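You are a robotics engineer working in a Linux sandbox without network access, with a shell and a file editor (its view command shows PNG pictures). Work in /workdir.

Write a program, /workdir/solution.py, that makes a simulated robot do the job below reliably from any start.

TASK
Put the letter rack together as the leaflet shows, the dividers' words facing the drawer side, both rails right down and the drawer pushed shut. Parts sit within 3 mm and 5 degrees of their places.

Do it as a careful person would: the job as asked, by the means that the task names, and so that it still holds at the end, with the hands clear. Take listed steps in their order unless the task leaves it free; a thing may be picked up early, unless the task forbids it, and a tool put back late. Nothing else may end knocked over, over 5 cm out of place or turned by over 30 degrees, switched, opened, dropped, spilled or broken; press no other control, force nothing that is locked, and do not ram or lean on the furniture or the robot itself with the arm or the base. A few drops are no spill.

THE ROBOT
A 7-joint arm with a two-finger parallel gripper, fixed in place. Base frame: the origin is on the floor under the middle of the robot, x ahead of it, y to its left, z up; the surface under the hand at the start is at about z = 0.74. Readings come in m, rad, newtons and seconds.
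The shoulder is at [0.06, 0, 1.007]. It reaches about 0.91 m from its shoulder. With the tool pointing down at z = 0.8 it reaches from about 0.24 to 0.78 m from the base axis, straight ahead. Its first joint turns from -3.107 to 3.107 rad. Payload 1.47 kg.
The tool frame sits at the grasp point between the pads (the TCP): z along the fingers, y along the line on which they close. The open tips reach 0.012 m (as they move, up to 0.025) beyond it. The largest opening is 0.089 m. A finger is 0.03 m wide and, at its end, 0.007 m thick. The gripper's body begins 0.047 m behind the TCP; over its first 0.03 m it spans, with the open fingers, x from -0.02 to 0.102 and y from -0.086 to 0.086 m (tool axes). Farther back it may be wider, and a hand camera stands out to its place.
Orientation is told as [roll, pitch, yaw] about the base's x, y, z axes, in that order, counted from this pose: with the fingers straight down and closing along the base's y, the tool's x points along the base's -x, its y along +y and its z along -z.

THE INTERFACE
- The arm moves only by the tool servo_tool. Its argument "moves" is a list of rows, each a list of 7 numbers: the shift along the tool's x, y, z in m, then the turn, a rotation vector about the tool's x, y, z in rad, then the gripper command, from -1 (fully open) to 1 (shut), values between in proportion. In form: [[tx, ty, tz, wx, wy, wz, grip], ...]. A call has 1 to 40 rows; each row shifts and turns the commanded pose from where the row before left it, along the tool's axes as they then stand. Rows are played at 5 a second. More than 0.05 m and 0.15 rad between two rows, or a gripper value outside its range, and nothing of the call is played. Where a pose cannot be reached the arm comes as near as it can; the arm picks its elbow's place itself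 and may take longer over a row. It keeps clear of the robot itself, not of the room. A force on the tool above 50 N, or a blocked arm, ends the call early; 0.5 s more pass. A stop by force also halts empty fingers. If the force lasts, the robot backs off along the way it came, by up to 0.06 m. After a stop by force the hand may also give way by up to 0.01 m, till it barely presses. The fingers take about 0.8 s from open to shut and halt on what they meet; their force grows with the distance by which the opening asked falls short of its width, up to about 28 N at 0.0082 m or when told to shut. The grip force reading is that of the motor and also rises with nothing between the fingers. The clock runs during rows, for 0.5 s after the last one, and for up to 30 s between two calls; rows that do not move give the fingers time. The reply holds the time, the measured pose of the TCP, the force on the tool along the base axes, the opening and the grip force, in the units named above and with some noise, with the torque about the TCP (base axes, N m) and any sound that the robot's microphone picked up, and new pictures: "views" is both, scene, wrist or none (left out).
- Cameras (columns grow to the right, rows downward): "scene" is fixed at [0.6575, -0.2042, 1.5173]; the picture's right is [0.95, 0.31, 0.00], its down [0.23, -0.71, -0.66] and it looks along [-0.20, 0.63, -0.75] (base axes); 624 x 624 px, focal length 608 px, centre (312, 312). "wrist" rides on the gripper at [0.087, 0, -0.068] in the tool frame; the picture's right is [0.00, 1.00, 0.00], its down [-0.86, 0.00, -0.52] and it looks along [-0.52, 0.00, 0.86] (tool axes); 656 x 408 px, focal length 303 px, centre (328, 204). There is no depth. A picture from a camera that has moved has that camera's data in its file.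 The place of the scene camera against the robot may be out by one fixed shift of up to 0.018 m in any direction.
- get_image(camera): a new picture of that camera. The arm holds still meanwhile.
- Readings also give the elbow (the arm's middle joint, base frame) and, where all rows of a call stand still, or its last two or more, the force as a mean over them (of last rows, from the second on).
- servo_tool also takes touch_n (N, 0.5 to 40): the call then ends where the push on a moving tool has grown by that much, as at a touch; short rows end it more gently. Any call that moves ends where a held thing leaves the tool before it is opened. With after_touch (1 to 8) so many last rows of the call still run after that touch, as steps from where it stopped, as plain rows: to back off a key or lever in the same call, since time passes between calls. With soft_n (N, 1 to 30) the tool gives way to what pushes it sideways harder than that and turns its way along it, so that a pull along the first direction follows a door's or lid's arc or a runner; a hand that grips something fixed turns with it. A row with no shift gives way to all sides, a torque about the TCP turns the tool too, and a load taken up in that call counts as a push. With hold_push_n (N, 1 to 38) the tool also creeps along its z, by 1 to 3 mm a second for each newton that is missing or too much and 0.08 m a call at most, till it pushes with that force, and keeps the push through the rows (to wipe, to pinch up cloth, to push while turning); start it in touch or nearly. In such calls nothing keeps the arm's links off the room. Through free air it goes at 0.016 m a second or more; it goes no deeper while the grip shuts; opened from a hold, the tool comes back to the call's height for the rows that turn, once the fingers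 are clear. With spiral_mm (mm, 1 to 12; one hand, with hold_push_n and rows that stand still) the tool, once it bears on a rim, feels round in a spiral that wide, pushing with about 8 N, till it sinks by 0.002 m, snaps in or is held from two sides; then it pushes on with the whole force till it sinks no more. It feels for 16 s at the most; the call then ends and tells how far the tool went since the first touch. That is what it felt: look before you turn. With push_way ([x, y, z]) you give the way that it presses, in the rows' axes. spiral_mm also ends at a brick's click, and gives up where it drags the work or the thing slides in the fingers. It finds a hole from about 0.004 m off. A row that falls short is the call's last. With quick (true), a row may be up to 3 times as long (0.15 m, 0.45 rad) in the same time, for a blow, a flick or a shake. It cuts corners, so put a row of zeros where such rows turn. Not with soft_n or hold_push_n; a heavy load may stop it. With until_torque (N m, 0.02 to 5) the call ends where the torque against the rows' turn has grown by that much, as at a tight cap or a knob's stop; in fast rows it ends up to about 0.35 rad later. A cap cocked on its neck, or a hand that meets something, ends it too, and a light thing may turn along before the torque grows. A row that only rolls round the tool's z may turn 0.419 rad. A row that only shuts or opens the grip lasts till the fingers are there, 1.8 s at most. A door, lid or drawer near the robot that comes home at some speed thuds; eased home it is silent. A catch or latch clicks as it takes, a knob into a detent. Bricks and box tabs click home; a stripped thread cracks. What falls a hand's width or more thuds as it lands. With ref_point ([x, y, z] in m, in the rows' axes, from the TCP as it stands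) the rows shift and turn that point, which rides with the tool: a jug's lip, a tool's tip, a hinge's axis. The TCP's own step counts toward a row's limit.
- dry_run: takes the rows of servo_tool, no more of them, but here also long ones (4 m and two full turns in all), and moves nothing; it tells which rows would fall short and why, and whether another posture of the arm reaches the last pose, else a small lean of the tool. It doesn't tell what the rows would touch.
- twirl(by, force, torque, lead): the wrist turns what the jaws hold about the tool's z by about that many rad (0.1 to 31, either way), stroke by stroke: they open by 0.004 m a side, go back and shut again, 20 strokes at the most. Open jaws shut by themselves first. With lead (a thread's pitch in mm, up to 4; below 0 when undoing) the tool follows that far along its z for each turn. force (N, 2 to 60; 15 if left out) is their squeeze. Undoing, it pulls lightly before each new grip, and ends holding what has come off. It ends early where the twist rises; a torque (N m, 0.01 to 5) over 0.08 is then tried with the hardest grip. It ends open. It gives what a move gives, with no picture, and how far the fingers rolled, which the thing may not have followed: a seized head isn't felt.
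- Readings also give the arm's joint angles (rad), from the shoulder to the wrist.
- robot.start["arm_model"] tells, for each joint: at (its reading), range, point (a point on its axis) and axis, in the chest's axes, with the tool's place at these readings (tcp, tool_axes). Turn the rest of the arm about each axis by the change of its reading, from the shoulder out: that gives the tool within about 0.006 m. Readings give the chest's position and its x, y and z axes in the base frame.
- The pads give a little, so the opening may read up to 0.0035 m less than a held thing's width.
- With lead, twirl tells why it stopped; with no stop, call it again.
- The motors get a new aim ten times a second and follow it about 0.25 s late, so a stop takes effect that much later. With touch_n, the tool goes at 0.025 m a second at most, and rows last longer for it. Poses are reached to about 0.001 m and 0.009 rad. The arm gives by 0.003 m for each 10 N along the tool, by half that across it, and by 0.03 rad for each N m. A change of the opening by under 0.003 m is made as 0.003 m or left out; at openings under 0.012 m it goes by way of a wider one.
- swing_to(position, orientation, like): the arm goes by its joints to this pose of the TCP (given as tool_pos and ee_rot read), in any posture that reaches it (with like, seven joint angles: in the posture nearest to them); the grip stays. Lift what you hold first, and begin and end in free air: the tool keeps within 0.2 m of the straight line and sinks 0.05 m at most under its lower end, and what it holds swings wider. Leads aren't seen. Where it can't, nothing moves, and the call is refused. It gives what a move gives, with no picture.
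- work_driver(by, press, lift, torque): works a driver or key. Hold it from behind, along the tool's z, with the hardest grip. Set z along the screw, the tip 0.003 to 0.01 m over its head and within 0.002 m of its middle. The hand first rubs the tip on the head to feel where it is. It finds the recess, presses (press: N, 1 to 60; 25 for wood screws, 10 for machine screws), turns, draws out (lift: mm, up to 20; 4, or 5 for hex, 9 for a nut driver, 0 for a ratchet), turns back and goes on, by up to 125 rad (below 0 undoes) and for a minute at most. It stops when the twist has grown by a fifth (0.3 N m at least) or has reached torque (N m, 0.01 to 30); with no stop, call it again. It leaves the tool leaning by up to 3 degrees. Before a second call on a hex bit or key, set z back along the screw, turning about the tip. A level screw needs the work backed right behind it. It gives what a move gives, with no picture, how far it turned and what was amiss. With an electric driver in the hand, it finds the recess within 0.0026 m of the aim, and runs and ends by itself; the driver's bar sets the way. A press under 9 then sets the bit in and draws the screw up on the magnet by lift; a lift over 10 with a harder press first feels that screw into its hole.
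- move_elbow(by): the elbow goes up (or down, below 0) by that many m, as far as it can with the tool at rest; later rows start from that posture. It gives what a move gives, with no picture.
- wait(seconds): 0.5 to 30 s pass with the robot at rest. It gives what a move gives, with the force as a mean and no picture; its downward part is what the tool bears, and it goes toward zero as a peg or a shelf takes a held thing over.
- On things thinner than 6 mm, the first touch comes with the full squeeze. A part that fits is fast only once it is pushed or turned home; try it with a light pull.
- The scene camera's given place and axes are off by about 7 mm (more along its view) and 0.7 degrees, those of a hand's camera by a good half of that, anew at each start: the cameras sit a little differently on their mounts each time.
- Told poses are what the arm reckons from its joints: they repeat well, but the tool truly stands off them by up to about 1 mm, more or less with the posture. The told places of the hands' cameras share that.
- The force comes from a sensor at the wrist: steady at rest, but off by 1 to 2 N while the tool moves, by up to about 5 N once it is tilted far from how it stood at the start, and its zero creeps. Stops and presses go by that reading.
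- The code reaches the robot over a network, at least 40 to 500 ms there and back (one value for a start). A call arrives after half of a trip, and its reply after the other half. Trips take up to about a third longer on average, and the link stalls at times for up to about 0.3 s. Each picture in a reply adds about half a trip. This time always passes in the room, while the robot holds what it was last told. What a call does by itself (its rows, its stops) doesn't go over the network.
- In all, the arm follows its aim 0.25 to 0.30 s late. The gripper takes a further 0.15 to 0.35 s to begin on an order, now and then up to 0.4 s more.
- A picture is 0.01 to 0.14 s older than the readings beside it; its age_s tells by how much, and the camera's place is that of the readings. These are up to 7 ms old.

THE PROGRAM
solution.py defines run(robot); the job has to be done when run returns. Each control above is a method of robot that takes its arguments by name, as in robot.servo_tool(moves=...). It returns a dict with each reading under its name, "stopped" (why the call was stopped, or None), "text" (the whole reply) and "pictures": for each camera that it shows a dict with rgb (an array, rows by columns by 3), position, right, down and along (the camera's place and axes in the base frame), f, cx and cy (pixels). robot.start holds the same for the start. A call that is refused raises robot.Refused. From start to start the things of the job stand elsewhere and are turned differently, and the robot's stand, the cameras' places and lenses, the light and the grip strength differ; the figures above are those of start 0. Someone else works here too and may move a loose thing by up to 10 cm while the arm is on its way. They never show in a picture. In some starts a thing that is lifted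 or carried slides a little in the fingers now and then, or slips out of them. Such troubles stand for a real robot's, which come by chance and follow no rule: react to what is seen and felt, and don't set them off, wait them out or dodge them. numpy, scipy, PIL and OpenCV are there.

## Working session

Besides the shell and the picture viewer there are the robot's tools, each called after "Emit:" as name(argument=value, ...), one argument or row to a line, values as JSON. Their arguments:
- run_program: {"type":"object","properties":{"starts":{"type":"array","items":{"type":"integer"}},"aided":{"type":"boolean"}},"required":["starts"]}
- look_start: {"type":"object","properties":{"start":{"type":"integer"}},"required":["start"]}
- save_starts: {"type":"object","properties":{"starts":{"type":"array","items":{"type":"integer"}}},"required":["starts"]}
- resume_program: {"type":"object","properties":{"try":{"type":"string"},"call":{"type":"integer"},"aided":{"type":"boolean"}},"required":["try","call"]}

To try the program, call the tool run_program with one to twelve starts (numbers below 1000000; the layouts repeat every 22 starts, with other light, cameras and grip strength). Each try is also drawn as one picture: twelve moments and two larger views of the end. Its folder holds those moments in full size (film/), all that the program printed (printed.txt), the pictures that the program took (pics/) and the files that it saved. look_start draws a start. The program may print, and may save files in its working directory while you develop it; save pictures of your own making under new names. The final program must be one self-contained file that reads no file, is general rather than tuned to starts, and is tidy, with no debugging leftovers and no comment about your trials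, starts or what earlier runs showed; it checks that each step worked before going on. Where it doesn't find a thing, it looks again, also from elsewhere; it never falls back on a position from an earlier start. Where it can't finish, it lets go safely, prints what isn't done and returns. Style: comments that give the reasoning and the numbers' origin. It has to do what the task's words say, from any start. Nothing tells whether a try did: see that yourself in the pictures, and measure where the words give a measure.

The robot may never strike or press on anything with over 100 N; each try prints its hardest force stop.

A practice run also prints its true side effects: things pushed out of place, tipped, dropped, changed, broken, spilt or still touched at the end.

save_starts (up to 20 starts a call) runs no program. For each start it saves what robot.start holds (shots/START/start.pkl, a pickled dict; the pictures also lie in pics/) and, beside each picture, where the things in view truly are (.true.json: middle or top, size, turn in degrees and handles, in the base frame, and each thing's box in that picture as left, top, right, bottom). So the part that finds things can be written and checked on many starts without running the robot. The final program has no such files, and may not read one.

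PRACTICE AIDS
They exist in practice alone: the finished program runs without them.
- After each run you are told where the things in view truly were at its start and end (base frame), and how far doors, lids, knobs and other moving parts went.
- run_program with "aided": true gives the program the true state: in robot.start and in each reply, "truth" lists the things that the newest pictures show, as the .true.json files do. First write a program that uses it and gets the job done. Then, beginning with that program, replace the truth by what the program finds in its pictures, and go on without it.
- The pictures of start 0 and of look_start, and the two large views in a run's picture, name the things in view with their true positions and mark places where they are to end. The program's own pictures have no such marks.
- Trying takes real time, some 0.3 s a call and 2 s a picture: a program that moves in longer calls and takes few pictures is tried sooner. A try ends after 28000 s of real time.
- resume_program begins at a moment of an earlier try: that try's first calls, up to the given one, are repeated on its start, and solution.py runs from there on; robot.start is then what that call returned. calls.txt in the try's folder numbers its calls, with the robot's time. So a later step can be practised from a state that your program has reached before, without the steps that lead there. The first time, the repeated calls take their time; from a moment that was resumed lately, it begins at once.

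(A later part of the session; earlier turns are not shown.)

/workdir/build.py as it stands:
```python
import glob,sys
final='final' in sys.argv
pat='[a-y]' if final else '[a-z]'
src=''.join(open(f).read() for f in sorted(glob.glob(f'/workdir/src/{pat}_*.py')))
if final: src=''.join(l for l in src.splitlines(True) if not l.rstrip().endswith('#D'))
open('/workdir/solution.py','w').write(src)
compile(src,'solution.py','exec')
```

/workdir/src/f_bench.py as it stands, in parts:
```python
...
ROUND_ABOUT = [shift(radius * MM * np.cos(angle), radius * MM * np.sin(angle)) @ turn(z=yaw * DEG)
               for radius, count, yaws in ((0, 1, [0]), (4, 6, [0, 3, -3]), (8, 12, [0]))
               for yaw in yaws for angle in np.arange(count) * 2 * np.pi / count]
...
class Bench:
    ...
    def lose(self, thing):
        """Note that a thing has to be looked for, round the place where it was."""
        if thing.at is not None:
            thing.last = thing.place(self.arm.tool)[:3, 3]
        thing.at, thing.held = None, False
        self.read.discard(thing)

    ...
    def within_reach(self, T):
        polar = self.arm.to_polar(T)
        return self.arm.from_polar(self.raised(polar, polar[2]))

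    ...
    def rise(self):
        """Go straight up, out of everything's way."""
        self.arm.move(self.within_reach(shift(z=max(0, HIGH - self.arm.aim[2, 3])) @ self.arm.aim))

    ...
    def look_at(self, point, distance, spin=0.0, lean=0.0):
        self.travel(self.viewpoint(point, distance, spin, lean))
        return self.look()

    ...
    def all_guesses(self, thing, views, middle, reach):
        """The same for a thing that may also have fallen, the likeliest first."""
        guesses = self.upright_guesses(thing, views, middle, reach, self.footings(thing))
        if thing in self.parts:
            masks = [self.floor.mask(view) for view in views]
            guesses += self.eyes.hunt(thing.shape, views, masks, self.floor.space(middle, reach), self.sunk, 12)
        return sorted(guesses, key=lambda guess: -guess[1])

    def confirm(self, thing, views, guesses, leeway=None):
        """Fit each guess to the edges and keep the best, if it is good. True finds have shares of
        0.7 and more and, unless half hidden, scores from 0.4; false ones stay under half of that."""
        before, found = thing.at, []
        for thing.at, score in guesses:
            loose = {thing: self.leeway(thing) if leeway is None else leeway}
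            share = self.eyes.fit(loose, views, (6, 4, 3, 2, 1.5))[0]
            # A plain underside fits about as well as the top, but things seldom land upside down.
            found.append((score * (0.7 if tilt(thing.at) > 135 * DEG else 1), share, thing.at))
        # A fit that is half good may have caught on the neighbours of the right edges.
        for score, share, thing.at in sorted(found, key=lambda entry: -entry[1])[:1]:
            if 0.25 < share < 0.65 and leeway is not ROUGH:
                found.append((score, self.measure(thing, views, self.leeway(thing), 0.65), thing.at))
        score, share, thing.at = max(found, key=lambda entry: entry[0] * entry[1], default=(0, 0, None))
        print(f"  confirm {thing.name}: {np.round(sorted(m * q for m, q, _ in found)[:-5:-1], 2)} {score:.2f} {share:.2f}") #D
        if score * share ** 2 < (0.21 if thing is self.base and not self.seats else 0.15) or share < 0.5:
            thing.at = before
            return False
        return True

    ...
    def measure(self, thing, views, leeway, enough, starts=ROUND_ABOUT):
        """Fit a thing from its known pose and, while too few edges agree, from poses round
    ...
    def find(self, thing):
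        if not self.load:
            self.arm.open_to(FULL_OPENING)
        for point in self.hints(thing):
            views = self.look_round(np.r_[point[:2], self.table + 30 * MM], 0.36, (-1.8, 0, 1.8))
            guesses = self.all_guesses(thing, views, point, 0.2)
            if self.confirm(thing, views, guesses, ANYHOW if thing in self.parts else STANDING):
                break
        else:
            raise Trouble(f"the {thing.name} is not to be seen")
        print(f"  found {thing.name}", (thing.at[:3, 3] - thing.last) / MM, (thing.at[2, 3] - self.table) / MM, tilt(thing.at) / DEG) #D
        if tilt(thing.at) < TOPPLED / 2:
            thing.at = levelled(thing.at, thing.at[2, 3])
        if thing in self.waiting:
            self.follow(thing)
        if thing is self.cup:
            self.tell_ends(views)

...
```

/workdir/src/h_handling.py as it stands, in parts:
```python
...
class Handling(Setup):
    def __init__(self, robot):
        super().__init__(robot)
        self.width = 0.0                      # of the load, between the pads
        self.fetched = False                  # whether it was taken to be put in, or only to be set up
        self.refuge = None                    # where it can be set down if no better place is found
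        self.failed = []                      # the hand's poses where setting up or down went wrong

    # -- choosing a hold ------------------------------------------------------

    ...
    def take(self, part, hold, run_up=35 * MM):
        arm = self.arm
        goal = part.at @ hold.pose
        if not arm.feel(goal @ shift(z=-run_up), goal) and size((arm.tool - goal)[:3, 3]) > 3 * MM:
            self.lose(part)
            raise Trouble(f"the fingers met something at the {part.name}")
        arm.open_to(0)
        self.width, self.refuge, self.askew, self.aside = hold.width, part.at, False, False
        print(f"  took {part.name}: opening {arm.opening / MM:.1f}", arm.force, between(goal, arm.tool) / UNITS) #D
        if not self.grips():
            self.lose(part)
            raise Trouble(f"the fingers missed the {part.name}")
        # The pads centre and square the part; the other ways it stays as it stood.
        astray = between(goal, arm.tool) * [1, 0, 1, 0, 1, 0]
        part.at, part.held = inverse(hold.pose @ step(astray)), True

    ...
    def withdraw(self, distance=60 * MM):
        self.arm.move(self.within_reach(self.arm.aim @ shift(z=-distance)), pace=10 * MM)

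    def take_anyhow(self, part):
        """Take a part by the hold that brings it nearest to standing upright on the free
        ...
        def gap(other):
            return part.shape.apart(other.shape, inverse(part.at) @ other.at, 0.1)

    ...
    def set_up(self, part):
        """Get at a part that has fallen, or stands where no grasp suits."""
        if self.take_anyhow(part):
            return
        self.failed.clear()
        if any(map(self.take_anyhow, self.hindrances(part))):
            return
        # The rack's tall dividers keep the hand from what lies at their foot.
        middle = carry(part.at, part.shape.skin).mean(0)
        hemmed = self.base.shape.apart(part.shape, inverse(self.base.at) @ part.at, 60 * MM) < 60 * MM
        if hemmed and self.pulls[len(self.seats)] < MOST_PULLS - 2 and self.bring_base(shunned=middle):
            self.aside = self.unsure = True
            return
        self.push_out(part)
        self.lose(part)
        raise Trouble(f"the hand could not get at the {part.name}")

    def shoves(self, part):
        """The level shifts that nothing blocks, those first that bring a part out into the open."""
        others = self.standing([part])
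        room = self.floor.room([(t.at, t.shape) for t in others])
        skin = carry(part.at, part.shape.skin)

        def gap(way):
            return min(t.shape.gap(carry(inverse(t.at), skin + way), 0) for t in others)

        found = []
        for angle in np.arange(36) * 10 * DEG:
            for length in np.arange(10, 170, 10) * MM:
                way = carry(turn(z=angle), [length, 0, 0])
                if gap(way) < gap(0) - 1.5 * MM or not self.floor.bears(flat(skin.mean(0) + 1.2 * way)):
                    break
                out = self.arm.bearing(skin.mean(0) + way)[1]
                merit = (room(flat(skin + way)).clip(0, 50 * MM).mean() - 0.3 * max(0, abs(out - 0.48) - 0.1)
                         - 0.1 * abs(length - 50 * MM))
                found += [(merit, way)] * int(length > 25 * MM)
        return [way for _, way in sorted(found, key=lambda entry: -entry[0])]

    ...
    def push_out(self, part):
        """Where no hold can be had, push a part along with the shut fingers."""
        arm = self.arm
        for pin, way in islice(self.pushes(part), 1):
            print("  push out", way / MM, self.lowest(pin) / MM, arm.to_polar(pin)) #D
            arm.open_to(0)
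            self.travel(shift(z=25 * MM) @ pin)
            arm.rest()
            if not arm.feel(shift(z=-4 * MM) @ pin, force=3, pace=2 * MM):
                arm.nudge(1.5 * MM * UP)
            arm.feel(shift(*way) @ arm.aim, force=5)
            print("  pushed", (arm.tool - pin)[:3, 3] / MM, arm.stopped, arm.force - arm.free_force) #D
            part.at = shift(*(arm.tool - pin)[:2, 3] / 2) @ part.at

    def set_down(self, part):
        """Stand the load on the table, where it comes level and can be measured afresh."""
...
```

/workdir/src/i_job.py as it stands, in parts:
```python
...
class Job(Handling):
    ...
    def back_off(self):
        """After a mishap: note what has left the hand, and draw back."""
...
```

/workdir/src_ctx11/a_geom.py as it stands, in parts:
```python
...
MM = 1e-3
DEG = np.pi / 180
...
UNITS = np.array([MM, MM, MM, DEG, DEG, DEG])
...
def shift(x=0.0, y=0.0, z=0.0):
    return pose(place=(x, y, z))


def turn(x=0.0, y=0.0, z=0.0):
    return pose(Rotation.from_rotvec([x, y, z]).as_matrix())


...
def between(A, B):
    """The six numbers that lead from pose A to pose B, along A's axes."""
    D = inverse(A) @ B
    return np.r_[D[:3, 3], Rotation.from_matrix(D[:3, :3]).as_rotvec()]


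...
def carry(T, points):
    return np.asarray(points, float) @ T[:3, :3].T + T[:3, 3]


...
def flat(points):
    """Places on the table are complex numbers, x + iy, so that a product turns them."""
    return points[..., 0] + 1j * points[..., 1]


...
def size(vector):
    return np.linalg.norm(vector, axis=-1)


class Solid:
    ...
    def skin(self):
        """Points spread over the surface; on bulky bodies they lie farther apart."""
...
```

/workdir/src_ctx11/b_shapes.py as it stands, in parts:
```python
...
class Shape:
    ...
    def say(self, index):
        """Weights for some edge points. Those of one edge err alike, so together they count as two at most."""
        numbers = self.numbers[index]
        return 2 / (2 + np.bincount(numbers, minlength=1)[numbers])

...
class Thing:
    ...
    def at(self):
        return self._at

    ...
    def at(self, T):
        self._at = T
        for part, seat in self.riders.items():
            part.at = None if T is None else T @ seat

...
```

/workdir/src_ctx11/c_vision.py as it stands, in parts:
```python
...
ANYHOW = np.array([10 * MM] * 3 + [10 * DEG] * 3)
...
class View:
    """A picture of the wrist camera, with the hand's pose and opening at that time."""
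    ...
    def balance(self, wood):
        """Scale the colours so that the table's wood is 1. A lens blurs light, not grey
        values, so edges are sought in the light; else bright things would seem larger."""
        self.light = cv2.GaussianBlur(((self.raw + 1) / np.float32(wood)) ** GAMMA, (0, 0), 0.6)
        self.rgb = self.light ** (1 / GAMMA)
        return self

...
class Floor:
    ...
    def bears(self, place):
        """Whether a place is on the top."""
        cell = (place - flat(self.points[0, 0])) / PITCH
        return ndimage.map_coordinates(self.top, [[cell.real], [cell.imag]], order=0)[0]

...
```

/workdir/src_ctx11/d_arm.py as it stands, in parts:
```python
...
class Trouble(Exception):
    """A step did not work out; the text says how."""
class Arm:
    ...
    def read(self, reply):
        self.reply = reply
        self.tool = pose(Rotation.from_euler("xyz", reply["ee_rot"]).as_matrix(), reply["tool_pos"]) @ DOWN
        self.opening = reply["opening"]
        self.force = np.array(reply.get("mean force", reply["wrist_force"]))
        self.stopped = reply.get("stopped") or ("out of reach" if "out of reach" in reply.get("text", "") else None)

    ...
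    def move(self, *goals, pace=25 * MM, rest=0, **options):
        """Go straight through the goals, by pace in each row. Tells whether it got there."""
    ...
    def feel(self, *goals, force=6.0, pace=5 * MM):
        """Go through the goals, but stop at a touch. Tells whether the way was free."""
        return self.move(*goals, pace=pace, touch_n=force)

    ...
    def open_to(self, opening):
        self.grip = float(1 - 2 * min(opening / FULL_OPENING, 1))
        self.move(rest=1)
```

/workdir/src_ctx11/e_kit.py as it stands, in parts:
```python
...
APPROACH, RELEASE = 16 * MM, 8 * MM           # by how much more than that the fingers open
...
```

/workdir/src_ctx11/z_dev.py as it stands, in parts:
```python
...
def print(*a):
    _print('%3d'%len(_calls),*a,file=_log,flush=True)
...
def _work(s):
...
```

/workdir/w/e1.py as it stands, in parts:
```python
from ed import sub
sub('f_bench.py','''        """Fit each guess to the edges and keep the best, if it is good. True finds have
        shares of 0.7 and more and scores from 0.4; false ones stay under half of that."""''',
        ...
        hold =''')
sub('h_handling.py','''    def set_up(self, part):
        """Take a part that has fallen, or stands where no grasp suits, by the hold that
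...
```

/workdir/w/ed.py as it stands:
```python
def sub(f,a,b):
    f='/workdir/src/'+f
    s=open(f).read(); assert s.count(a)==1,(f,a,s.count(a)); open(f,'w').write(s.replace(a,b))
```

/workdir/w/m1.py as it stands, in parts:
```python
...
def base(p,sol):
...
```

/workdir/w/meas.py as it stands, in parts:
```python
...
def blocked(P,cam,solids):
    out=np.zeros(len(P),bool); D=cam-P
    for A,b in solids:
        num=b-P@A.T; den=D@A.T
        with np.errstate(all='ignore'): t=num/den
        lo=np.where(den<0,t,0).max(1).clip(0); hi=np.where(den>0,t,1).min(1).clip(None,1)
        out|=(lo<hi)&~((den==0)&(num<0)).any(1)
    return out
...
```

Emit:
resume_program(
  try="040_start134",
  call=208,
)

```text
start 134: the program ran to its end; ended at 581 s after 18 calls; force stops 0; side effects: none; picture: runs/041_start134/film.png
truly, at the start (base frame, m): letter rack base middle [0.536, 0.372, 0.761], turned 56.0 degrees; red divider middle [0.364, 0.519, 0.784], turned -49.0 degrees; yellow divider middle [0.323, 0.483, 0.794], turned -49.0 degrees; green divider middle [0.448, 0.591, 0.804], turned -49.0 degrees; blue divider middle [0.406, 0.555, 0.814], turned -49.0 degrees; notched rail middle [0.716, 0.232, 0.766], turned 31.0 degrees; notched rail middle [0.742, 0.19, 0.766], turned 31.0 degrees; pen cup middle [0.853, 0.169, 0.783], turned -59.0 degrees; stamp drawer middle [0.747, 0.105, 0.759], turned -59.0 degrees
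truly, at the end (base frame, m): letter rack base middle [0.465, 0.309, 0.761], turned 65.0 degrees; red divider middle [0.356, 0.508, 0.784], turned -49.0 degrees; yellow divider middle [0.315, 0.471, 0.794], turned -49.0 degrees; green divider middle [0.54, 0.087, 0.803], turned -20.0 degrees; blue divider middle [0.409, 0.297, 0.837], turned 65.0 degrees; notched rail middle [0.716, 0.232, 0.766], turned 31.0 degrees; notched rail middle [0.742, 0.19, 0.766], turned 31.0 degrees; pen cup middle [0.853, 0.169, 0.783], turned -59.0 degrees; stamp drawer middle [0.747, 0.105, 0.759], turned -59.0 degrees; fittings tray middle [0.765, 0.18, 0.749], turned -59.0 degrees
```

```bash
cd /workdir; ls runs | tail -3; cat runs/041_start134/dev.txt | cut -c1-200
```

```text
040_start134
040_start135
041_start134
  0 resumed /workdir/runs/040_start134/check_546.2_4679.pkl 546.2 [-0.676  0.524  0.697 -0.312 -0.26   0.034]
  0 STEP set_down green divider t 546.2
  0   set down at [0.586 0.07  0.829] 119.26119856255052 [ 0.229  0.495  0.874 -0.902  0.115  0.776]
  3     measure green divider 0.94 (1: 0.94) [ 0.418 -0.347  0.667 -0.136  0.258 -0.173]
  6   set down [ 1.052 -0.188 -0.804  0.066  0.052  0.269] [-0.06 -0.07  0.5 ]
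  8     measure green divider 0.95 (1: 0.95) [ 1.116 -0.174 -0.644 -0.135 -0.001 -0.035]
  8 DRILL released 0.95 [ 1.116 -0.174 -0.644 -0.135 -0.001 -0.035] [0.17 0.39 0.11]
 10     measure green divider 0.94 (1: 0.94) [ 1.163 -0.78  -0.498 -0.236  0.008 -0.426]
 10 DRILL back 1 0.94 [ 1.163 -0.78  -0.498 -0.236  0.008 -0.426] [0.31 0.4  0.08]
 12     measure green divider 0.95 (1: 0.95) [ 0.885 -0.366 -0.391 -0.215  0.019 -0.071]
 12 DRILL back 2 0.95 [ 0.885 -0.366 -0.391 -0.215  0.019 -0.071] [ 0.16  0.44 -0.08]
 14     measure green divider 0.93 (1: 0.93) [ 0.985 -0.227 -0.48  -0.139 -0.074  0.002]
 14 DRILL back 3 0.93 [ 0.985 -0.227 -0.48  -0.139 -0.074  0.002] [ 0.1   0.5  -0.14]
 18     measure green divider 0.93 (1: 0.93) [ 0.543  0.03  -0.343 -0.117  0.053  0.009]
 18 DRILL end 0.9340659340659341
 18 real 35 cpu 2 sim 581 FINISHED
```

```bash
cd /workdir; cat > w/drill.py <<'E'
_rng=np.random.default_rng(1)
_wd=Job.withdraw; _mode=[0]
def _w2(s,distance=60*MM):
    if _mode[0]==1: s.arm.open_to(s.width+APPROACH)
    _wd(s,distance)
Job.withdraw=_w2
def _work2(s):
    r=s.arm.robot.start
    s.next_step=lambda: (setattr,s,'finished',True)
    _work(s)
    p=s.dividers[1]
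    p.rests=[e for e in p.rests if e[0]==1]; p.holds=[h for h in p.holds if abs(h.width-0.028)<1e-6]
    s.goes_on=lambda *a: True
    for n in range(24):
        try:
            _mode[0]=n%2
            if p.at is None: s.find(p)
            if s.unsure: s.unsure=False
            if not p.held:
                s.failed.clear()
                if not s.take_anyhow(p): print('no hold'); break
            s.set_down(p); s.unsure=False
            s.rise()
            v=s.look_at(carry(p.at,[0,0,0.04]),0.35); q=s.measure(p,[v],ANYHOW/3,0.7,ROUND_ABOUT[:7])
            print('DRILL',n,'mode',_mode[0],'STANDS' if q>0.6 else 'FELL',q)
            if q<0.6: s.lose(p)
        except Trouble as t:
            print('Mishap',t); s.back_off()
Job.work=_work2
E
python build.py
```

```text
(no output)
```

Emit:
resume_program(
  try="040_start134",
  call=208,
)

```text
start 134: the program ran to its end; ended at 1978 s after 631 calls; force stops 0; side effects: none; picture: runs/042_start134/film.png
truly, at the start (base frame, m): letter rack base middle [0.536, 0.372, 0.761], turned 56.0 degrees; red divider middle [0.364, 0.519, 0.784], turned -49.0 degrees; yellow divider middle [0.323, 0.483, 0.794], turned -49.0 degrees; green divider middle [0.448, 0.591, 0.804], turned -49.0 degrees; blue divider middle [0.406, 0.555, 0.814], turned -49.0 degrees; notched rail middle [0.716, 0.232, 0.766], turned 31.0 degrees; notched rail middle [0.742, 0.19, 0.766], turned 31.0 degrees; pen cup middle [0.853, 0.169, 0.783], turned -59.0 degrees; stamp drawer middle [0.747, 0.105, 0.759], turned -59.0 degrees
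truly, at the end (base frame, m): letter rack base middle [0.465, 0.309, 0.761], turned 65.0 degrees; red divider middle [0.356, 0.508, 0.784], turned -49.0 degrees; yellow divider middle [0.315, 0.471, 0.794], turned -49.0 degrees; green divider middle [0.591, -0.011, 0.803], turned -40.0 degrees; blue divider middle [0.409, 0.297, 0.837], turned 65.0 degrees; notched rail middle [0.716, 0.232, 0.766], turned 31.0 degrees; notched rail middle [0.742, 0.19, 0.766], turned 31.0 degrees; pen cup middle [0.853, 0.169, 0.783], turned -59.0 degrees; stamp drawer middle [0.747, 0.106, 0.759], turned -59.0 degrees; fittings tray middle [0.765, 0.18, 0.749], turned -59.0 degrees; yellow t-shirt middle [0.993, -0.049, 0.763], its own corners (two of the hem, then the upper outer ends) [[1.069, -0.098, 0.742], [1.061, -0.006, 0.755], [1.015, 0.053, 0.751], [0.946, -0.145, 0.741]], the middle of its top edge [0.94, 0.051, 0.754], 24% lying open
```

```bash
cd /workdir; grep "DRILL\|Mishap\|set down\|no hold\|Error\|set up" runs/042_start134/dev.txt | cut -c1-160
```

```text
  0   set down at [0.586 0.07  0.829] 119.26119856255052 [ 0.229  0.495  0.874 -0.902  0.115  0.776]
  6   set down [ 1.477 -0.016  0.191 -0.148  0.149  0.259] [-0.25 -0.08  0.92]
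 12 DRILL 0 mode 0 STANDS 0.9326424870466321
 12   set up: stage 1 width 28 [ 65.91  -25.623  26.   ] [ 0.139  0.47   0.875  0.534 -0.727  1.307]
 23   set down at [ 0.592 -0.003  0.829] 119.26119856255052 [ 0.066  0.483  0.874 -0.001 -0.902  0.671]
 29   set down [ 0.313 -0.063  0.516  0.158  0.093 -0.084] [-0.2  -0.04  1.18]
 39 DRILL 1 mode 1 STANDS 0.9592233009708738
 39   set up: stage 1 width 28 [65.91  25.623 26.   ] [ 0.111  0.527  0.874 -0.691  0.575  0.199]
 50   set down at [ 0.628 -0.043  0.829] 119.26119856255052 [ 0.023  0.543  0.874 -0.876  0.241  0.633]
 56   set down [ 0.707  0.713 -1.326  0.109  0.071 -0.2  ] [0.   0.02 0.68]
 62 DRILL 2 mode 0 FELL 0.102803738317757
 72   set up: stage 1 width 28 [-65.91  -25.623  26.   ] [-0.273  0.451  0.767  0.48  -0.616  0.654]
 83   set down at [ 0.628 -0.043  0.829] 119.26119856255052 [ 0.022  0.543  0.874 -0.874  0.238  0.635]
 89   set down [-1.476 -0.032  0.202 -0.019 -0.122 -0.014] [-0.01  0.02  0.95]
 96 DRILL 3 mode 1 STANDS 0.8809523809523809
 96   set up: stage 1 width 28 [-65.91   25.623  26.   ] [-0.051  0.51   0.874  0.401 -0.803  1.145]
107   set down at [ 0.617 -0.053  0.829] 119.26119856255052 [-0.035  0.507  0.874  0.096 -0.903  0.775]
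113   set down [-1.408  0.113 -0.376 -0.029  0.196 -0.065] [0.35 0.14 0.81]
119 DRILL 4 mode 0 FELL 0.099601593625498
131   set up: stage 1 width 28 [65.91  25.623 26.   ] [-0.099  0.575  0.769  0.775 -0.413  1.145]
142   set down at [ 0.628 -0.043  0.829] 119.26119856255052 [ 0.021  0.543  0.873 -0.873  0.234  0.637]
148   set down [ 0.604  0.537 -1.316  0.21  -0.232 -0.075] [-0.18  0.06  0.42]
155 DRILL 5 mode 1 STANDS 0.9491916859122402
155   set up: stage 1 width 28 [65.91  25.623 26.   ] [ 0.021  0.542  0.873 -0.871  0.224  0.639]
166   set down at [ 0.628 -0.043  0.829] 119.26119856255052 [ 0.022  0.543  0.874 -0.876  0.241  0.634]
172   set down [ 1.093 -0.683 -1.047 -0.437 -0.115 -0.124] [ 0.19 -0.05  0.81]
178 DRILL 6 mode 0 STANDS 0.9561200923787528
178   set up: stage 1 width 28 [65.91  25.623 26.   ] [ 0.02   0.543  0.874 -0.874  0.234  0.631]
189   set down at [ 0.628 -0.043  0.829] 119.26119856255052 [ 0.021  0.542  0.874 -0.874  0.236  0.636]
195   set down [ 1.303 -0.261 -0.404 -0.22   0.076 -0.148] [-0.13  0.    0.84]
202 DRILL 7 mode 1 FELL 0.036637931034482756
212   set up: stage 1 width 28 [65.91  25.623 26.   ] [-0.049  0.589  0.772  0.836 -0.195  1.44 ]
223   set down at [ 0.628 -0.018  0.829] 119.26119856255052 [ 0.068  0.544  0.874 -0.864  0.281  0.588]
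229   set down [ 1.211  0.115 -0.032  0.074  0.132  0.029] [-0.01 -0.26  1.1 ]
235 DRILL 8 mode 0 STANDS 0.8587443946188341
235   set up: stage 1 width 28 [65.91  25.623 26.   ] [ 0.068  0.543  0.874 -0.863  0.278  0.585]
246   set down at [ 0.628 -0.043  0.829] 119.26119856255052 [ 0.022  0.543  0.873 -0.876  0.241  0.635]
252   set down [ 1.491 -0.846  0.3    0.08   0.124  0.245] [ 0.03 -0.13  0.89]
259 DRILL 9 mode 1 FELL 0.10123456790123457
269   set up: stage 1 width 28 [-65.91  -25.623  26.   ] [-0.271  0.446  0.767  0.466 -0.629  0.631]
280   set down at [ 0.628 -0.043  0.829] 119.26119856255052 [ 0.023  0.543  0.874 -0.876  0.242  0.633]
286   set down [-0.991  0.18  -0.813  0.199  0.115 -0.039] [0.   0.04 0.32]
292 DRILL 10 mode 0 STANDS 0.8787878787878788
292   set up: stage 1 width 28 [-65.91  -25.623  26.   ] [ 0.021  0.543  0.874 -0.876  0.234  0.633]
303   set down at [ 0.628 -0.043  0.829] 119.26119856255052 [ 0.022  0.543  0.874 -0.875  0.238  0.635]
309   set down [21.88   1.22  11.204  0.161 -0.04   0.016] [ 0.18 -0.01  0.2 ]
309 Mishap the green divider did not meet the table
323   set up: stage 1 width 28 [-61.922  26.396  26.   ] [-0.213  0.463  0.768  0.188  0.586 -0.31 ]
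334   set down at [ 0.536 -0.018  0.829] 119.26119856255052 [ 0.073  0.501  0.87  -1.002 -0.307 -0.675]
340   set down [-1.077  0.344  0.023  0.293  0.017 -0.099] [ 0.01 -0.02  0.51]
346 DRILL 12 mode 0 STANDS 0.9478908188585607
346   set up: stage 1 width 28 [-65.91   25.623  26.   ] [ 0.072  0.503  0.876 -0.884 -0.146 -0.735]
357   set down at [ 0.548 -0.028  0.829] 119.26119856255052 [ 0.066  0.494  0.874 -0.783 -0.455 -0.374]
363   set down [-0.748 -0.449  0.698 -0.012  0.054 -0.058] [ 0.06 -0.18  1.02]
370 DRILL 13 mode 1 STANDS 0.9523809523809523
370   set up: stage 1 width 28 [-65.91   25.623  26.   ] [ 0.068  0.495  0.875 -0.784 -0.449 -0.378]
381   set down at [ 0.548 -0.028  0.829] 119.26119856255052 [ 0.066  0.494  0.874 -0.784 -0.457 -0.374]
387   set down [-0.642 -0.882 -0.915  0.261 -0.11  -0.196] [0.21 0.27 1.06]
393 DRILL 14 mode 0 STANDS 0.9556962025316456
393   set up: stage 1 width 28 [-65.91   25.623  26.   ] [ 0.067  0.492  0.874 -0.799 -0.466 -0.385]
404   set down at [ 0.548 -0.028  0.829] 119.26119856255052 [ 0.066  0.494  0.874 -0.784 -0.456 -0.374]
410   set down [-1.183  0.198 -0.17   0.026  0.091 -0.045] [-0.07 -0.07  0.96]
417 DRILL 15 mode 1 STANDS 0.9501557632398754
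417   set up: stage 1 width 28 [-65.91   25.623  26.   ] [ 0.065  0.496  0.875 -0.773 -0.444 -0.373]
428   set down at [ 0.548 -0.028  0.829] 119.26119856255052 [ 0.067  0.494  0.875 -0.785 -0.457 -0.375]
434   set down [-1.191 -0.145  0.43   0.184 -0.022  0.045] [ 0.31 -0.42  0.84]
440 DRILL 16 mode 0 STANDS 0.9619047619047619
440   set up: stage 1 width 28 [-65.91   25.623  26.   ] [ 0.066  0.495  0.875 -0.789 -0.453 -0.379]
451   set down at [ 0.548 -0.028  0.829] 119.26119856255052 [ 0.066  0.494  0.874 -0.783 -0.453 -0.375]
457   set down [-0.534 -0.872  1.115 -0.324 -0.251  0.049] [0.14 0.27 0.84]
464 DRILL 17 mode 1 STANDS 0.9619047619047619
464   set up: stage 1 width 28 [-65.91   25.623  26.   ] [ 0.069  0.494  0.875 -0.786 -0.458 -0.376]
475   set down at [ 0.548 -0.028  0.829] 119.26119856255052 [ 0.066  0.495  0.874 -0.785 -0.461 -0.373]
481   set down [-8.644 -0.771 -5.461  0.038  0.151 -0.002] [0.24 0.02 0.02]
487 DRILL 18 mode 0 FELL 0.04113924050632911
497   set up: stage 1 width 28 [65.91  25.623 26.   ] [-0.098  0.501  0.766  0.016 -0.783  0.018]
511   set down at [ 0.628 -0.043  0.829] 119.26119856255052 [ 0.022  0.543  0.874 -0.871  0.233  0.636]
517   set down [1.645 0.746 0.42  0.333 0.136 0.068] [ 0.05 -0.17  0.94]
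524 DRILL 19 mode 1 STANDS 0.859122401847575
524   set up: stage 1 width 28 [65.91  25.623 26.   ] [ 0.025  0.541  0.874 -0.877  0.232  0.636]
535   set down at [ 0.628 -0.043  0.829] 119.26119856255052 [ 0.022  0.543  0.874 -0.874  0.237  0.635]
541   set down [ 0.86  -0.157 -1.256 -0.111  0.058 -0.036] [0.08 0.13 0.86]
547 DRILL 20 mode 0 STANDS 0.8703703703703703
547   set up: stage 1 width 28 [65.91  25.623 26.   ] [ 0.021  0.543  0.873 -0.877  0.237  0.63 ]
558   set down at [ 0.628 -0.043  0.829] 119.26119856255052 [ 0.022  0.543  0.873 -0.873  0.236  0.636]
564   set down [ 1.062 -0.895 -0.59   0.047  0.025  0.342] [-0.23  0.08  0.65]
571 DRILL 21 mode 1 FELL 0.11735941320293398
581   set up: stage 1 width 28 [-65.91  -25.623  26.   ] [-0.273  0.447  0.767  0.467 -0.626  0.635]
595   set down at [ 0.628 -0.043  0.829] 119.26119856255052 [ 0.022  0.543  0.874 -0.872  0.235  0.636]
601   set down [-0.826 -0.479 -0.861 -0.06  -0.038  0.038] [ 0.27 -0.28  0.84]
607 DRILL 22 mode 0 STANDS 0.8631090487238979
607   set up: stage 1 width 28 [-65.91  -25.623  26.   ] [ 0.022  0.543  0.874 -0.877  0.232  0.638]
618   set down at [ 0.628 -0.043  0.829] 119.26119856255052 [ 0.023  0.543  0.874 -0.871  0.234  0.636]
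624   set down [-0.727 -0.013 -0.885 -0.285 -0.15   0.084] [-0.24  0.    0.98]
631 DRILL 23 mode 1 STANDS 0.8782201405152225
```

```bash
cd /workdir; python - <<'E'
s=open('w/drill.py').read()
s=s.replace('''    if _mode[0]==1: s.arm.open_to(s.width+APPROACH)
    _wd(s,distance)
''','''    part=s.dividers[1]
    if part.at is None or part.held: return _wd(s,distance)
    known=part.at.copy()
    def rep(tag):
        s.arm.move(rest=1,views='wrist'); v=View(s.arm.reply["pictures"]["wrist"], s.arm.tool, s.arm.opening).balance(s.wood); v.call=len(_calls)
        part.at=known.copy(); q=s.measure(part,[v],ANYHOW/3,0.7,ROUND_ABOUT[:1]); print('DRILL',tag,'%.2f'%q,between(known,part.at)/UNITS,s.arm.force); part.at=known.copy()
    rep('released')
    _wd(s,distance)
    rep('withdrawn')
''').replace('range(24)','range(16)')
open('w/drill.py','w').write(s)
E
python build.py
```

```text
(no output)
```

Emit:
resume_program(
  try="040_start134",
  call=208,
)

```text
start 134: the program ran to its end; ended at 1299 s after 404 calls; force stops 0; side effects: none; picture: runs/043_start134/film.png
truly, at the start (base frame, m): letter rack base middle [0.536, 0.372, 0.761], turned 56.0 degrees; red divider middle [0.364, 0.519, 0.784], turned -49.0 degrees; yellow divider middle [0.323, 0.483, 0.794], turned -49.0 degrees; green divider middle [0.448, 0.591, 0.804], turned -49.0 degrees; blue divider middle [0.406, 0.555, 0.814], turned -49.0 degrees; notched rail middle [0.716, 0.232, 0.766], turned 31.0 degrees; notched rail middle [0.742, 0.19, 0.766], turned 31.0 degrees; pen cup middle [0.853, 0.169, 0.783], turned -59.0 degrees; stamp drawer middle [0.747, 0.105, 0.759], turned -59.0 degrees
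truly, at the end (base frame, m): letter rack base middle [0.465, 0.309, 0.761], turned 65.0 degrees; red divider middle [0.356, 0.508, 0.784], turned -49.0 degrees; yellow divider middle [0.315, 0.471, 0.794], turned -49.0 degrees; green divider middle [0.59, -0.011, 0.803], turned 140.0 degrees; blue divider middle [0.409, 0.297, 0.837], turned 65.0 degrees; notched rail middle [0.716, 0.232, 0.766], turned 31.0 degrees; notched rail middle [0.742, 0.19, 0.766], turned 31.0 degrees; pen cup middle [0.853, 0.169, 0.783], turned -59.0 degrees; stamp drawer middle [0.747, 0.105, 0.759], turned -59.0 degrees; fittings tray middle [0.765, 0.18, 0.749], turned -59.0 degrees; yellow t-shirt middle [0.993, -0.049, 0.763], its own corners (two of the hem, then the upper outer ends) [[1.069, -0.098, 0.742], [1.061, -0.006, 0.755], [1.015, 0.053, 0.751], [0.946, -0.145, 0.741]], the middle of its top edge [0.94, 0.051, 0.754], 24% lying open
```

```bash
cd /workdir; grep "DRILL\|Mishap\|set down \[\|no hold\|Error" runs/043_start134/dev.txt | cut -c1-130
```

```text
  6   set down [ 1.467 -0.09  -0.036 -0.198  0.098  0.17 ] [-0.3   0.04  0.69]
  8 DRILL released 0.95 [ 1.204 -0.924 -0.495 -0.219 -0.089 -0.598] [0.11 0.44 0.05]
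 10 DRILL withdrawn 0.95 [ 0.574  0.123 -0.972  0.066 -0.129  0.348] [ 0.19  0.32 -0.01]
 14 DRILL 0 mode 0 STANDS 0.9407216494845361
 31   set down [ 1.038  0.687 -0.975  0.095 -0.056 -0.186] [-0.08 -0.07  0.56]
 33 DRILL released 0.95 [ 1.293  0.33  -0.338  0.237  0.189  0.083] [ 0.26  0.3  -0.05]
 35 DRILL withdrawn 0.94 [ 0.997  0.281 -0.118  0.265  0.161  0.322] [0.12 0.34 0.12]
 39 DRILL 1 mode 1 STANDS 0.8603104212860311
 56   set down [ 0.297  0.568 -0.184 -0.223  0.077 -0.03 ] [0.07 0.11 1.03]
 58 DRILL released 0.88 [ 0.481 -0.312 -0.148 -0.014 -0.034 -0.013] [ 0.21  0.5  -0.1 ]
 60 DRILL withdrawn 0.94 [ 1.272 -0.099 -0.084  0.01   0.006  0.061] [ 0.25  0.52 -0.27]
 64 DRILL 2 mode 0 STANDS 0.9551656920077972
 83   set down [ 1.499  0.741 -0.428  0.025  0.095  0.008] [ 0.32 -0.03  0.69]
 85 DRILL released 0.89 [ 1.256 -0.479 -0.672 -0.09  -0.039  0.154] [ 0.2   0.4  -0.07]
 87 DRILL withdrawn 0.94 [ 1.406 -0.33  -1.294 -0.192 -0.188 -0.102] [ 0.23  0.43 -0.15]
 94 DRILL 3 mode 1 STANDS 0.9456928838951311
111   set down [ 0.184 -0.167 -0.048  0.162 -0.093  0.324] [-0.04  0.18  0.86]
113 DRILL released 0.86 [-1.681 -0.046 -0.42   0.206  0.193  0.703] [0.37 0.35 0.03]
115 DRILL withdrawn 0.94 [ 1.284  0.265 -0.047  0.285  0.086  0.881] [ 0.36  0.31 -0.15]
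119 DRILL 4 mode 0 STANDS 0.9550561797752809
136   set down [-0.494  0.941 -0.511 -0.08   0.078  0.113] [0.3  0.05 0.81]
138 DRILL released 0.89 [-0.456 -0.369  0.149  0.19   0.021  0.786] [ 0.25  0.19 -0.1 ]
140 DRILL withdrawn 0.93 [ 1.753 -1.615  0.326 -0.313  0.022  0.126] [ 0.25  0.24 -0.11]
144 DRILL 5 mode 1 STANDS 0.9382022471910112
161   set down [ 0.839  1.049 -1.331  0.061 -0.151  0.113] [-0.02  0.28  0.8 ]
163 DRILL released 0.49 [ 0.905 -1.932 -0.009 -0.611  0.549  0.342] [0.24 0.37 0.1 ]
165 DRILL withdrawn 0.93 [ 0.843 -1.21  -0.373 -0.006  0.212  0.097] [ 0.26  0.27 -0.18]
169 DRILL 6 mode 0 STANDS 0.9456928838951311
186   set down [-0.103  1.114  1.209 -0.106  0.031 -0.168] [ 0.26 -0.06  0.74]
188 DRILL released 0.85 [-3.491 -0.281  0.134  0.027  0.171  0.415] [0.27 0.24 0.15]
190 DRILL withdrawn 0.94 [ 1.261 -0.076  0.752  0.014 -0.048  0.265] [ 0.34  0.36 -0.03]
194 DRILL 7 mode 1 STANDS 0.9400749063670412
211   set down [-0.748  0.341  1.092 -0.218  0.011  0.099] [ 0.23 -0.05  0.81]
213 DRILL released 0.83 [-2.354 -0.067  0.604  0.28   0.165  0.612] [0.24 0.22 0.11]
215 DRILL withdrawn 0.93 [ 2.127 -0.171  0.927  0.142 -0.009  0.394] [0.35 0.2  0.09]
219 DRILL 8 mode 0 STANDS 0.9566854990583804
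236   set down [-1.533  0.729  2.067  0.386 -0.107  0.073] [-0.02  0.25  0.53]
238 DRILL released 0.87 [-3.835 -0.515  1.386  0.076 -0.109  1.134] [ 0.36  0.09 -0.13]
240 DRILL withdrawn 0.96 [ 1.962 -0.888  2.039  0.004 -0.326  0.674] [0.32 0.15 0.  ]
244 DRILL 9 mode 1 STANDS 0.9509433962264151
261   set down [ 0.443  0.473 -1.124  0.129 -0.008  0.014] [0.01 0.1  1.06]
263 DRILL released 0.89 [ 1.498 -1.438 -0.06  -0.348  0.218  0.003] [ 0.38  0.17 -0.02]
265 DRILL withdrawn 0.94 [ 1.233 -0.904 -0.752 -0.178 -0.012  0.143] [ 0.53  0.22 -0.14]
269 DRILL 10 mode 0 STANDS 0.9529190207156308
286   set down [ 0.585 -0.325 -0.13  -0.023  0.069  0.174] [0.44 0.3  0.89]
288 DRILL released 0.89 [ 0.67   0.659 -0.365  0.36  -0.118  1.103] [ 0.5   0.26 -0.01]
290 DRILL withdrawn 0.93 [ 1.21  -0.118 -0.634  0.085 -0.066  0.636] [ 0.55  0.13 -0.13]
294 DRILL 11 mode 1 STANDS 0.9453860640301318
311   set down [ 9.179 -0.507 -5.795  0.04   0.025  0.059] [-0.06 -0.1   0.3 ]
313 DRILL released 0.90 [1.2   0.185 0.754 0.312 1.986 0.327] [ 0.25  0.47 -0.05]
315 DRILL withdrawn 0.56 [-1.062  0.505  2.675  1.382  0.158  0.353] [ 0.3   0.17 -0.08]
319 DRILL 12 mode 0 STANDS 0.9487666034155597
336   set down [ 2.859  0.385 -1.859 -0.224 -0.191  0.106] [0.1  0.19 0.41]
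338 DRILL released 0.32 [-1.466  1.542  1.363  0.568 -0.455 -0.54 ] [ 0.19  0.22 -0.2 ]
340 DRILL withdrawn 0.52 [ 1.447 -1.827 -1.224 -0.304 -0.042 -0.323] [ 0.34  0.21 -0.28]
344 DRILL 13 mode 1 STANDS 0.9566854990583804
361   set down [ 0.777  1.437  0.198  0.228  0.033 -0.244] [0.16 0.11 0.4 ]
363 DRILL released 0.07 [ 0.771  0.13   0.158  0.234 -0.066  0.137] [ 0.23  0.17 -0.1 ]
365 DRILL withdrawn 0.07 [-1.3    1.596 -2.573 -1.156 -2.842 -0.506] [ 0.4   0.12 -0.14]
369 DRILL 14 mode 0 FELL 0.018726591760299626
396   set down [-1.282  0.152 -0.101  0.119  0.085  0.131] [ 0.04 -0.08  0.49]
398 DRILL released 0.96 [-1.147  0.358 -0.184 -0.05  -0.178 -0.592] [0.22 0.03 0.09]
400 DRILL withdrawn 0.94 [-0.752  0.336 -0.343  0.03  -0.149  0.151] [0.11 0.2  0.11]
404 DRILL 15 mode 1 STANDS 0.9558139534883721
```

```bash
cd /workdir; mv w/drill.py w/drill_onend.py; cat w/state.py; cd w; cat > e2.py <<'E'
from ed import sub
sub('h_handling.py','''        self.failed = []                      # the hand's poses where setting up or down went wrong
''','''        self.failed = []                      # the hand's poses where setting up or down went wrong
        self.blocked = []                     # the ways in which a fallen part could not be pushed
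''')
sub('h_handling.py','''        self.width, self.refuge, self.askew, self.aside = hold.width, part.at, False, False
''','''        self.width, self.refuge, self.blocked = hold.width, part.at, []
        self.askew = self.aside = False
''')
sub('h_handling.py','''                way = carry(turn(z=angle), [length, 0, 0])
                if gap(way) < gap(0) - 1.5 * MM or not self.floor.bears(flat(skin.mean(0) + 1.2 * way)):
                    break
''','''                way = carry(turn(z=angle), [length, 0, 0])
                if (gap(way) < gap(0) - 1.5 * MM or not self.floor.bears(flat(skin.mean(0) + 1.2 * way))
                        or any(abs(np.angle(flat(way) / flat(other))) < 25 * DEG for other in self.blocked)):
                    break
''')
sub('h_handling.py','''            arm.feel(shift(*way) @ arm.aim, force=5)
''','''            if not arm.feel(shift(*way) @ arm.aim, force=5):
                self.blocked.append(way)
''')
sub('h_handling.py','''        self.unsure = True
        self.withdraw()

    # -- putting in''','''        # A board rocks for a second or two, and a finger that moved meanwhile could tip it.
        arm.move(rest=8)
        self.unsure = True
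        self.withdraw()

    # -- putting in''')
E
python e2.py; cd ..; python build.py
```

```text
_KEYS='wood table ahead middle tray_shift unsure pulls width askew fetched refuge aside'.split()
def dump_state(s):
    return dict(job={k:getattr(s,k) for k in _KEYS},arm={k:getattr(s.arm,k) for k in('aim','grip','free_force','shoulder')},eyes={k:getattr(s.eyes,k) for k in('mount','lens')},floor=s.floor and (s.floor.points[0,0],np.packbits(s.floor.top),s.floor.top.shape),at={t.name:(t.at,t.held,t.last) for t in s.things},seats={t.name:v for t,v in s.seats.items()},waiting={t.name:v for t,v in s.waiting.items()},read=[t.name for t in s.read])
def load_state(s,c):
    s.__dict__.update(c['job']); s.arm.__dict__.update(c['arm']); s.eyes.__dict__.update(c['eyes'])
    N={t.name:t for t in s.things}
    if isinstance(s.pulls,int): s.pulls=Counter()
    for t in s.things: t.at,t.held,t.last=c['at'][t.name]
    s.seats.update({N[k]:v for k,v in c['seats'].items()})
    if 'ov' in c:
        ov=[View(dict(rgb=a,f=f,cx=m[0]+.5,cy=m[1]+.5),T,0.089).balance(s.wood) for a,f,m,T in c['ov']]
        s.middle[2]=s.table
        if ov: s.floor=Floor(s.eyes,ov,s.middle)
        return
    s.waiting={N[k]:v for k,v in c['waiting'].items()}; s.read={N[k] for k in c['read']}
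    if c['floor']:
        o,bits,sh=c['floor']; f=s.floor=Floor.__new__(Floor); f.eyes=s.eyes; line=np.arange(sh[0])*PITCH
        f.points=np.stack(np.meshgrid(line,line,[0.0],indexing="ij"),-1)[:,:,0]+o; f.top=np.unpackbits(bits)[:sh[0]*sh[1]].reshape(sh)>0
```

Emit:
resume_program(
  try="040_start134",
  call=695,
)

```text
start 134: the program ran to its end; ended at 2275 s after 126 calls; force stops 1, the hardest at 72 N; side effects: none; picture: runs/044_start134/film.png
truly, at the start (base frame, m): letter rack base middle [0.536, 0.372, 0.761], turned 56.0 degrees; red divider middle [0.364, 0.519, 0.784], turned -49.0 degrees; yellow divider middle [0.323, 0.483, 0.794], turned -49.0 degrees; green divider middle [0.448, 0.591, 0.804], turned -49.0 degrees; blue divider middle [0.406, 0.555, 0.814], turned -49.0 degrees; notched rail middle [0.716, 0.232, 0.766], turned 31.0 degrees; notched rail middle [0.742, 0.19, 0.766], turned 31.0 degrees; pen cup middle [0.853, 0.169, 0.783], turned -59.0 degrees; stamp drawer middle [0.747, 0.105, 0.759], turned -59.0 degrees
truly, at the end (base frame, m): letter rack base middle [0.465, 0.309, 0.761], turned 65.0 degrees; red divider middle [0.363, 0.515, 0.784], turned -49.0 degrees; yellow divider middle [0.46, 0.28, 0.825], turned 66.0 degrees; green divider middle [0.621, 0.084, 0.752], turned -120.0 degrees; blue divider middle [0.405, 0.299, 0.837], turned 65.0 degrees; notched rail middle [0.716, 0.232, 0.766], turned 31.0 degrees; notched rail middle [0.742, 0.189, 0.766], turned 31.0 degrees; pen cup middle [0.853, 0.169, 0.783], turned -59.0 degrees; stamp drawer middle [0.594, 0.011, 0.761], turned -80.0 degrees; divider tray middle [0.39, 0.538, 0.749], turned -49.0 degrees
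```

Emit:
resume_program(
  try="040_start127",
  call=467,
)

```text
start 127: the program ran to its end; ended at 1304 s after 99 calls; force stops 0; side effects: none; picture: runs/045_start127/film.png
truly, at the start (base frame, m): letter rack base middle [0.513, 0.386, 0.761], turned 66.0 degrees; red divider middle [0.296, 0.573, 0.784], turned -53.0 degrees; yellow divider middle [0.252, 0.54, 0.794], turned -53.0 degrees; green divider middle [0.384, 0.638, 0.804], turned -53.0 degrees; blue divider middle [0.34, 0.606, 0.814], turned -53.0 degrees; notched rail middle [0.672, 0.249, 0.766], turned 47.0 degrees; notched rail middle [0.709, 0.215, 0.766], turned 47.0 degrees; pen cup middle [0.822, 0.227, 0.783], turned -43.0 degrees; stamp drawer middle [0.738, 0.135, 0.759], turned -43.0 degrees; divider tray middle [0.328, 0.597, 0.749], turned -53.0 degrees
truly, at the end (base frame, m): letter rack base middle [0.425, 0.183, 0.761], turned -159.0 degrees; red divider middle [0.441, 0.238, 0.807], turned -159.0 degrees; yellow divider middle [0.452, 0.21, 0.817], turned -159.0 degrees; green divider middle [0.463, 0.182, 0.827], turned -159.0 degrees; blue divider middle [0.472, 0.157, 0.837], turned -159.0 degrees; notched rail middle [0.392, 0.171, 0.802], turned 111.0 degrees; notched rail middle [0.523, 0.222, 0.802], turned 111.0 degrees; pen cup middle [0.353, 0.134, 0.812], turned -40.0 degrees; stamp drawer middle [0.333, 0.184, 0.761], turned -159.0 degrees
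```

```bash
cd /workdir; for r in 044 045; do grep "STEP\|Mishap\|set \|found\|Error\|pressed\| in \[\|real\|push" runs/${r}_*/dev.txt | cut -c1-140; done
```

```text
  0 STEP fetch first rail t 1807.8
  0   set up: stage 0 width 50 [  0.    -10.     38.621] [ 0.145  0.686  0.783 -0.003  0.003  0.394]
 11 STEP set_down drawer t 1834.9
 11   set down at [0.595 0.01  0.738] 0.0 [ 0.016  0.525  0.776  0.001 -0.003  0.158]
 16   set down [ 0.208  0.347 10.176  0.614  0.23   0.235] [-0.34 -0.31  1.31]
 22 STEP review t 1864.6
 33 STEP find base t 1883.6
 61 Mishap: the base is not to be seen
 63 STEP find base t 2035.9
 93 Mishap: the base is not to be seen
 95 STEP find base t 2155.8
123 Mishap: the base is not to be seen
126 real 497 cpu 237 sim 2275 unfinished
  0 STEP find first rail t 1088.1
 12   found first rail [-1.142  0.609 13.629] 56.36344545946281 0.23599623405805925
 12 STEP review t 1105.8
 23 STEP fetch first rail t 1134.6
 33 Mishap: the fingers missed the first rail
 35 STEP find first rail t 1157.7
 46   found first rail [  1.167  -3.489 -21.597] 36.28313726539678 2.2056858762635514
 46 STEP review t 1174.6
 57 STEP fetch first rail t 1202.0
 57   set up: stage 1 width 6 [-77.454   0.     37.796] [ 0.292  0.514  0.813  0.974  0.081 -1.49 ]
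 67 Mishap: the fingers met something at the first rail
 70 STEP find first rail t 1241.3
 81   found first rail [  2.418 -24.231   5.311] 42.87015223888946 0.32261794414084766
 81 STEP review t 1263.8
 92 STEP update t 1291.5
 92 STEP check_all t 1291.5
 99 real 189 cpu 56 sim 1304 FINISHED
```

```bash
cd /workdir; cut -c1-170 runs/045_start127/dev.txt | grep -v "measure \(base\|second\|drawer\|pen\|fitt\)" | head -60; head -3 runs/044_start134/dev.txt; grep -n -i "force on the tool\|above 50" runs/044_start134/*.txt | head
```

```text
  0 resumed /workdir/runs/040_start127/check_1088.1_3376.pkl 1088.1 [ 0.11   0.276  0.054 -0.002 -0.024 -0.034]
  0 STEP find first rail t 1088.1
  4   UNWIND [ 2.482 -0.346 -1.719  1.758 -0.346  1.347 -1.41 ] [ 0.449  0.583  1.027  0.     0.    -0.003]
 12   confirm first rail: [0.21 0.19 0.13 0.11] 0.25 0.84
 12   found first rail [-1.142  0.609 13.629] 56.36344545946281 0.23599623405805925
 12 STEP review t 1105.8
 23     measure first rail 0.82 (1: 0.82) [ 0.254  0.378  0.431 -0.019  0.047  0.113]
 23 STEP fetch first rail t 1134.6
 23   room 2.2 [0.517 0.518 0.845 0.001 0.    1.425]
 27     measure first rail 0.89 (1: 0.89) [-1.022 -0.126  0.834  0.175 -0.158 -0.184]
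 31     measure first rail 0.91 (1: 0.91) [-0.077  0.199  0.25   0.135 -0.02   0.111]
 33   took first rail: opening 0.0 [ 0.02 -0.23  0.55] [ 0.446  0.275 -0.291  0.061  0.131 -0.102]
 33   LOSE first rail  [522.501 223.507  57.881]
 33 Mishap: the fingers missed the first rail
 35 STEP find first rail t 1157.7
 46   confirm first rail: [0.3  0.19 0.18 0.1 ] 0.51 0.59
 46   found first rail [  1.167  -3.489 -21.597] 36.28313726539678 2.2056858762635514
 46 STEP review t 1174.6
 57     measure first rail 0.79 (1: 0.79) [-0.192 -0.227  0.764  0.066  0.012  0.398]
 57 STEP fetch first rail t 1202.0
 57   set up: stage 1 width 6 [-77.454   0.     37.796] [ 0.292  0.514  0.813  0.974  0.081 -1.49 ]
 63     measure first rail 0.76 (1: 0.76) [ 9.187 -5.658  0.724  1.42   0.054 -1.872]
 66     measure first rail 0.69 (39: 0.41) [15.815 -0.036 -0.177 -0.089 -0.015  0.007]
 67   LOSE first rail  [520.613 245.453  37.559]
 67 Mishap: the fingers met something at the first rail
 70 STEP find first rail t 1241.3
 81   confirm first rail: [0.4  0.19 0.17 0.1 ] 0.45 0.89
 81   found first rail [  2.418 -24.231   5.311] 42.87015223888946 0.32261794414084766
 81 STEP review t 1263.8
 92     measure first rail 0.82 (1: 0.82) [ 0.179 -0.245  0.129  0.214 -0.053  0.014]
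 92 STEP update t 1291.5
 92 STEP check_all t 1291.5
 99   CHECK blue divider 0.57 [ 0.155 -0.472  0.19   0.015 -0.178 -0.423]
 99   CHECK green divider 0.83 [ 0.109  0.039  0.263 -0.102  0.104 -0.104]
 99   CHECK yellow divider 0.88 [ 0.078 -0.276  0.859 -0.007  0.161 -0.038]
 99   CHECK red divider 0.86 [ 0.03  -0.109  0.713  0.155  0.206 -0.082]
 99   CHECK first rail 0.91 [-0.271  0.5    0.318  0.103  0.091 -0.215]
 99   CHECK second rail 0.91 [-0.226 -0.188  0.302  0.191 -0.183 -0.057]
 99   CHECK drawer 0.91 [-0.644  0.435  0.086  0.033 -0.141 -0.293]
 99   CHECK pen cup 0.87 [-0.301  0.134  0.962  0.251 -0.217  0.   ]
 99 real 189 cpu 56 sim 1304 FINISHED
  0 resumed /workdir/runs/040_start134/check_1769.1_3432.pkl 1807.8 [ 0.256 -0.132  0.144  0.081 -0.029  0.008]
  0 STEP fetch first rail t 1807.8
  0   set up: stage 0 width 50 [  0.    -10.     38.621] [ 0.145  0.686  0.783 -0.003  0.003  0.394]
```

```bash
cd /workdir/w; cat > e3.py <<'E'
from ed import sub
sub('f_bench.py','''            guesses = self.all_guesses(thing, views, point, 0.2)
            if self.confirm(''','''            guesses = self.all_guesses(thing, views, point, 0.2) + self.seat_guesses(thing, point)
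            if self.confirm(''')
sub('f_bench.py','''    def confirm(self, thing, views, guesses, leeway=None):''','''    def seat_guesses(self, thing, middle):
        """In or just over its seat a part is half hidden, so it is tried there whatever the colours say."""
        if thing not in self.parts or self.base.at is None:
            return []
        seat = self.base.at @ thing.seats[0]
        return [(shift(z=height * MM) @ seat, 0.45) for height in (0, 7, 14, 28)
                if size((seat[:3, 3] - middle)[:2]) < 0.08]

    def confirm(self, thing, views, guesses, leeway=None):''')
E
python e3.py; cat > drill.py <<'E'
_seed=int(os.getcwd().split('start')[-1].split('_')[0])
_rng=np.random.default_rng(_seed+1000)
_ns=Job.next_step
_state={'dropped':set(),'done':[]}
Job.cramped=lambda s: False
Job.next_part=property(lambda s: s.load or next((p for p in s.rails if p not in _state['done']),None))
def _drop(s,p):
    _state['dropped'].add(p)
    a=s.arm
    g=shift(*_rng.uniform(-15,15,2)*MM,_rng.uniform(15,50)*MM)@a.aim@turn(*_rng.uniform(-0.1,0.1,3))
    a.feel(s.within_reach(g),force=8,pace=20*MM)
    a.open_to(s.width+5*MM); a.open_to(0)
    print('DROP',p.name)
    raise Trouble('the held thing left the tool')
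def _park(s,p):
    print('DROP recovered',p.name)
    s.fetched=False; s.set_down(p); _state['done'].append(p)
def _n(s):
    action,*args=_ns(s)
    if action.__name__=='put_rail':
        p=args[0]
        return (_park if p in _state['dropped'] else _drop).__get__(s),p
    if action.__name__=='check_all': return setattr,s,'finished',True
    return (action,*args)
Job.next_step=_n
E
cd ..; python build.py
```

```text
(no output)
```

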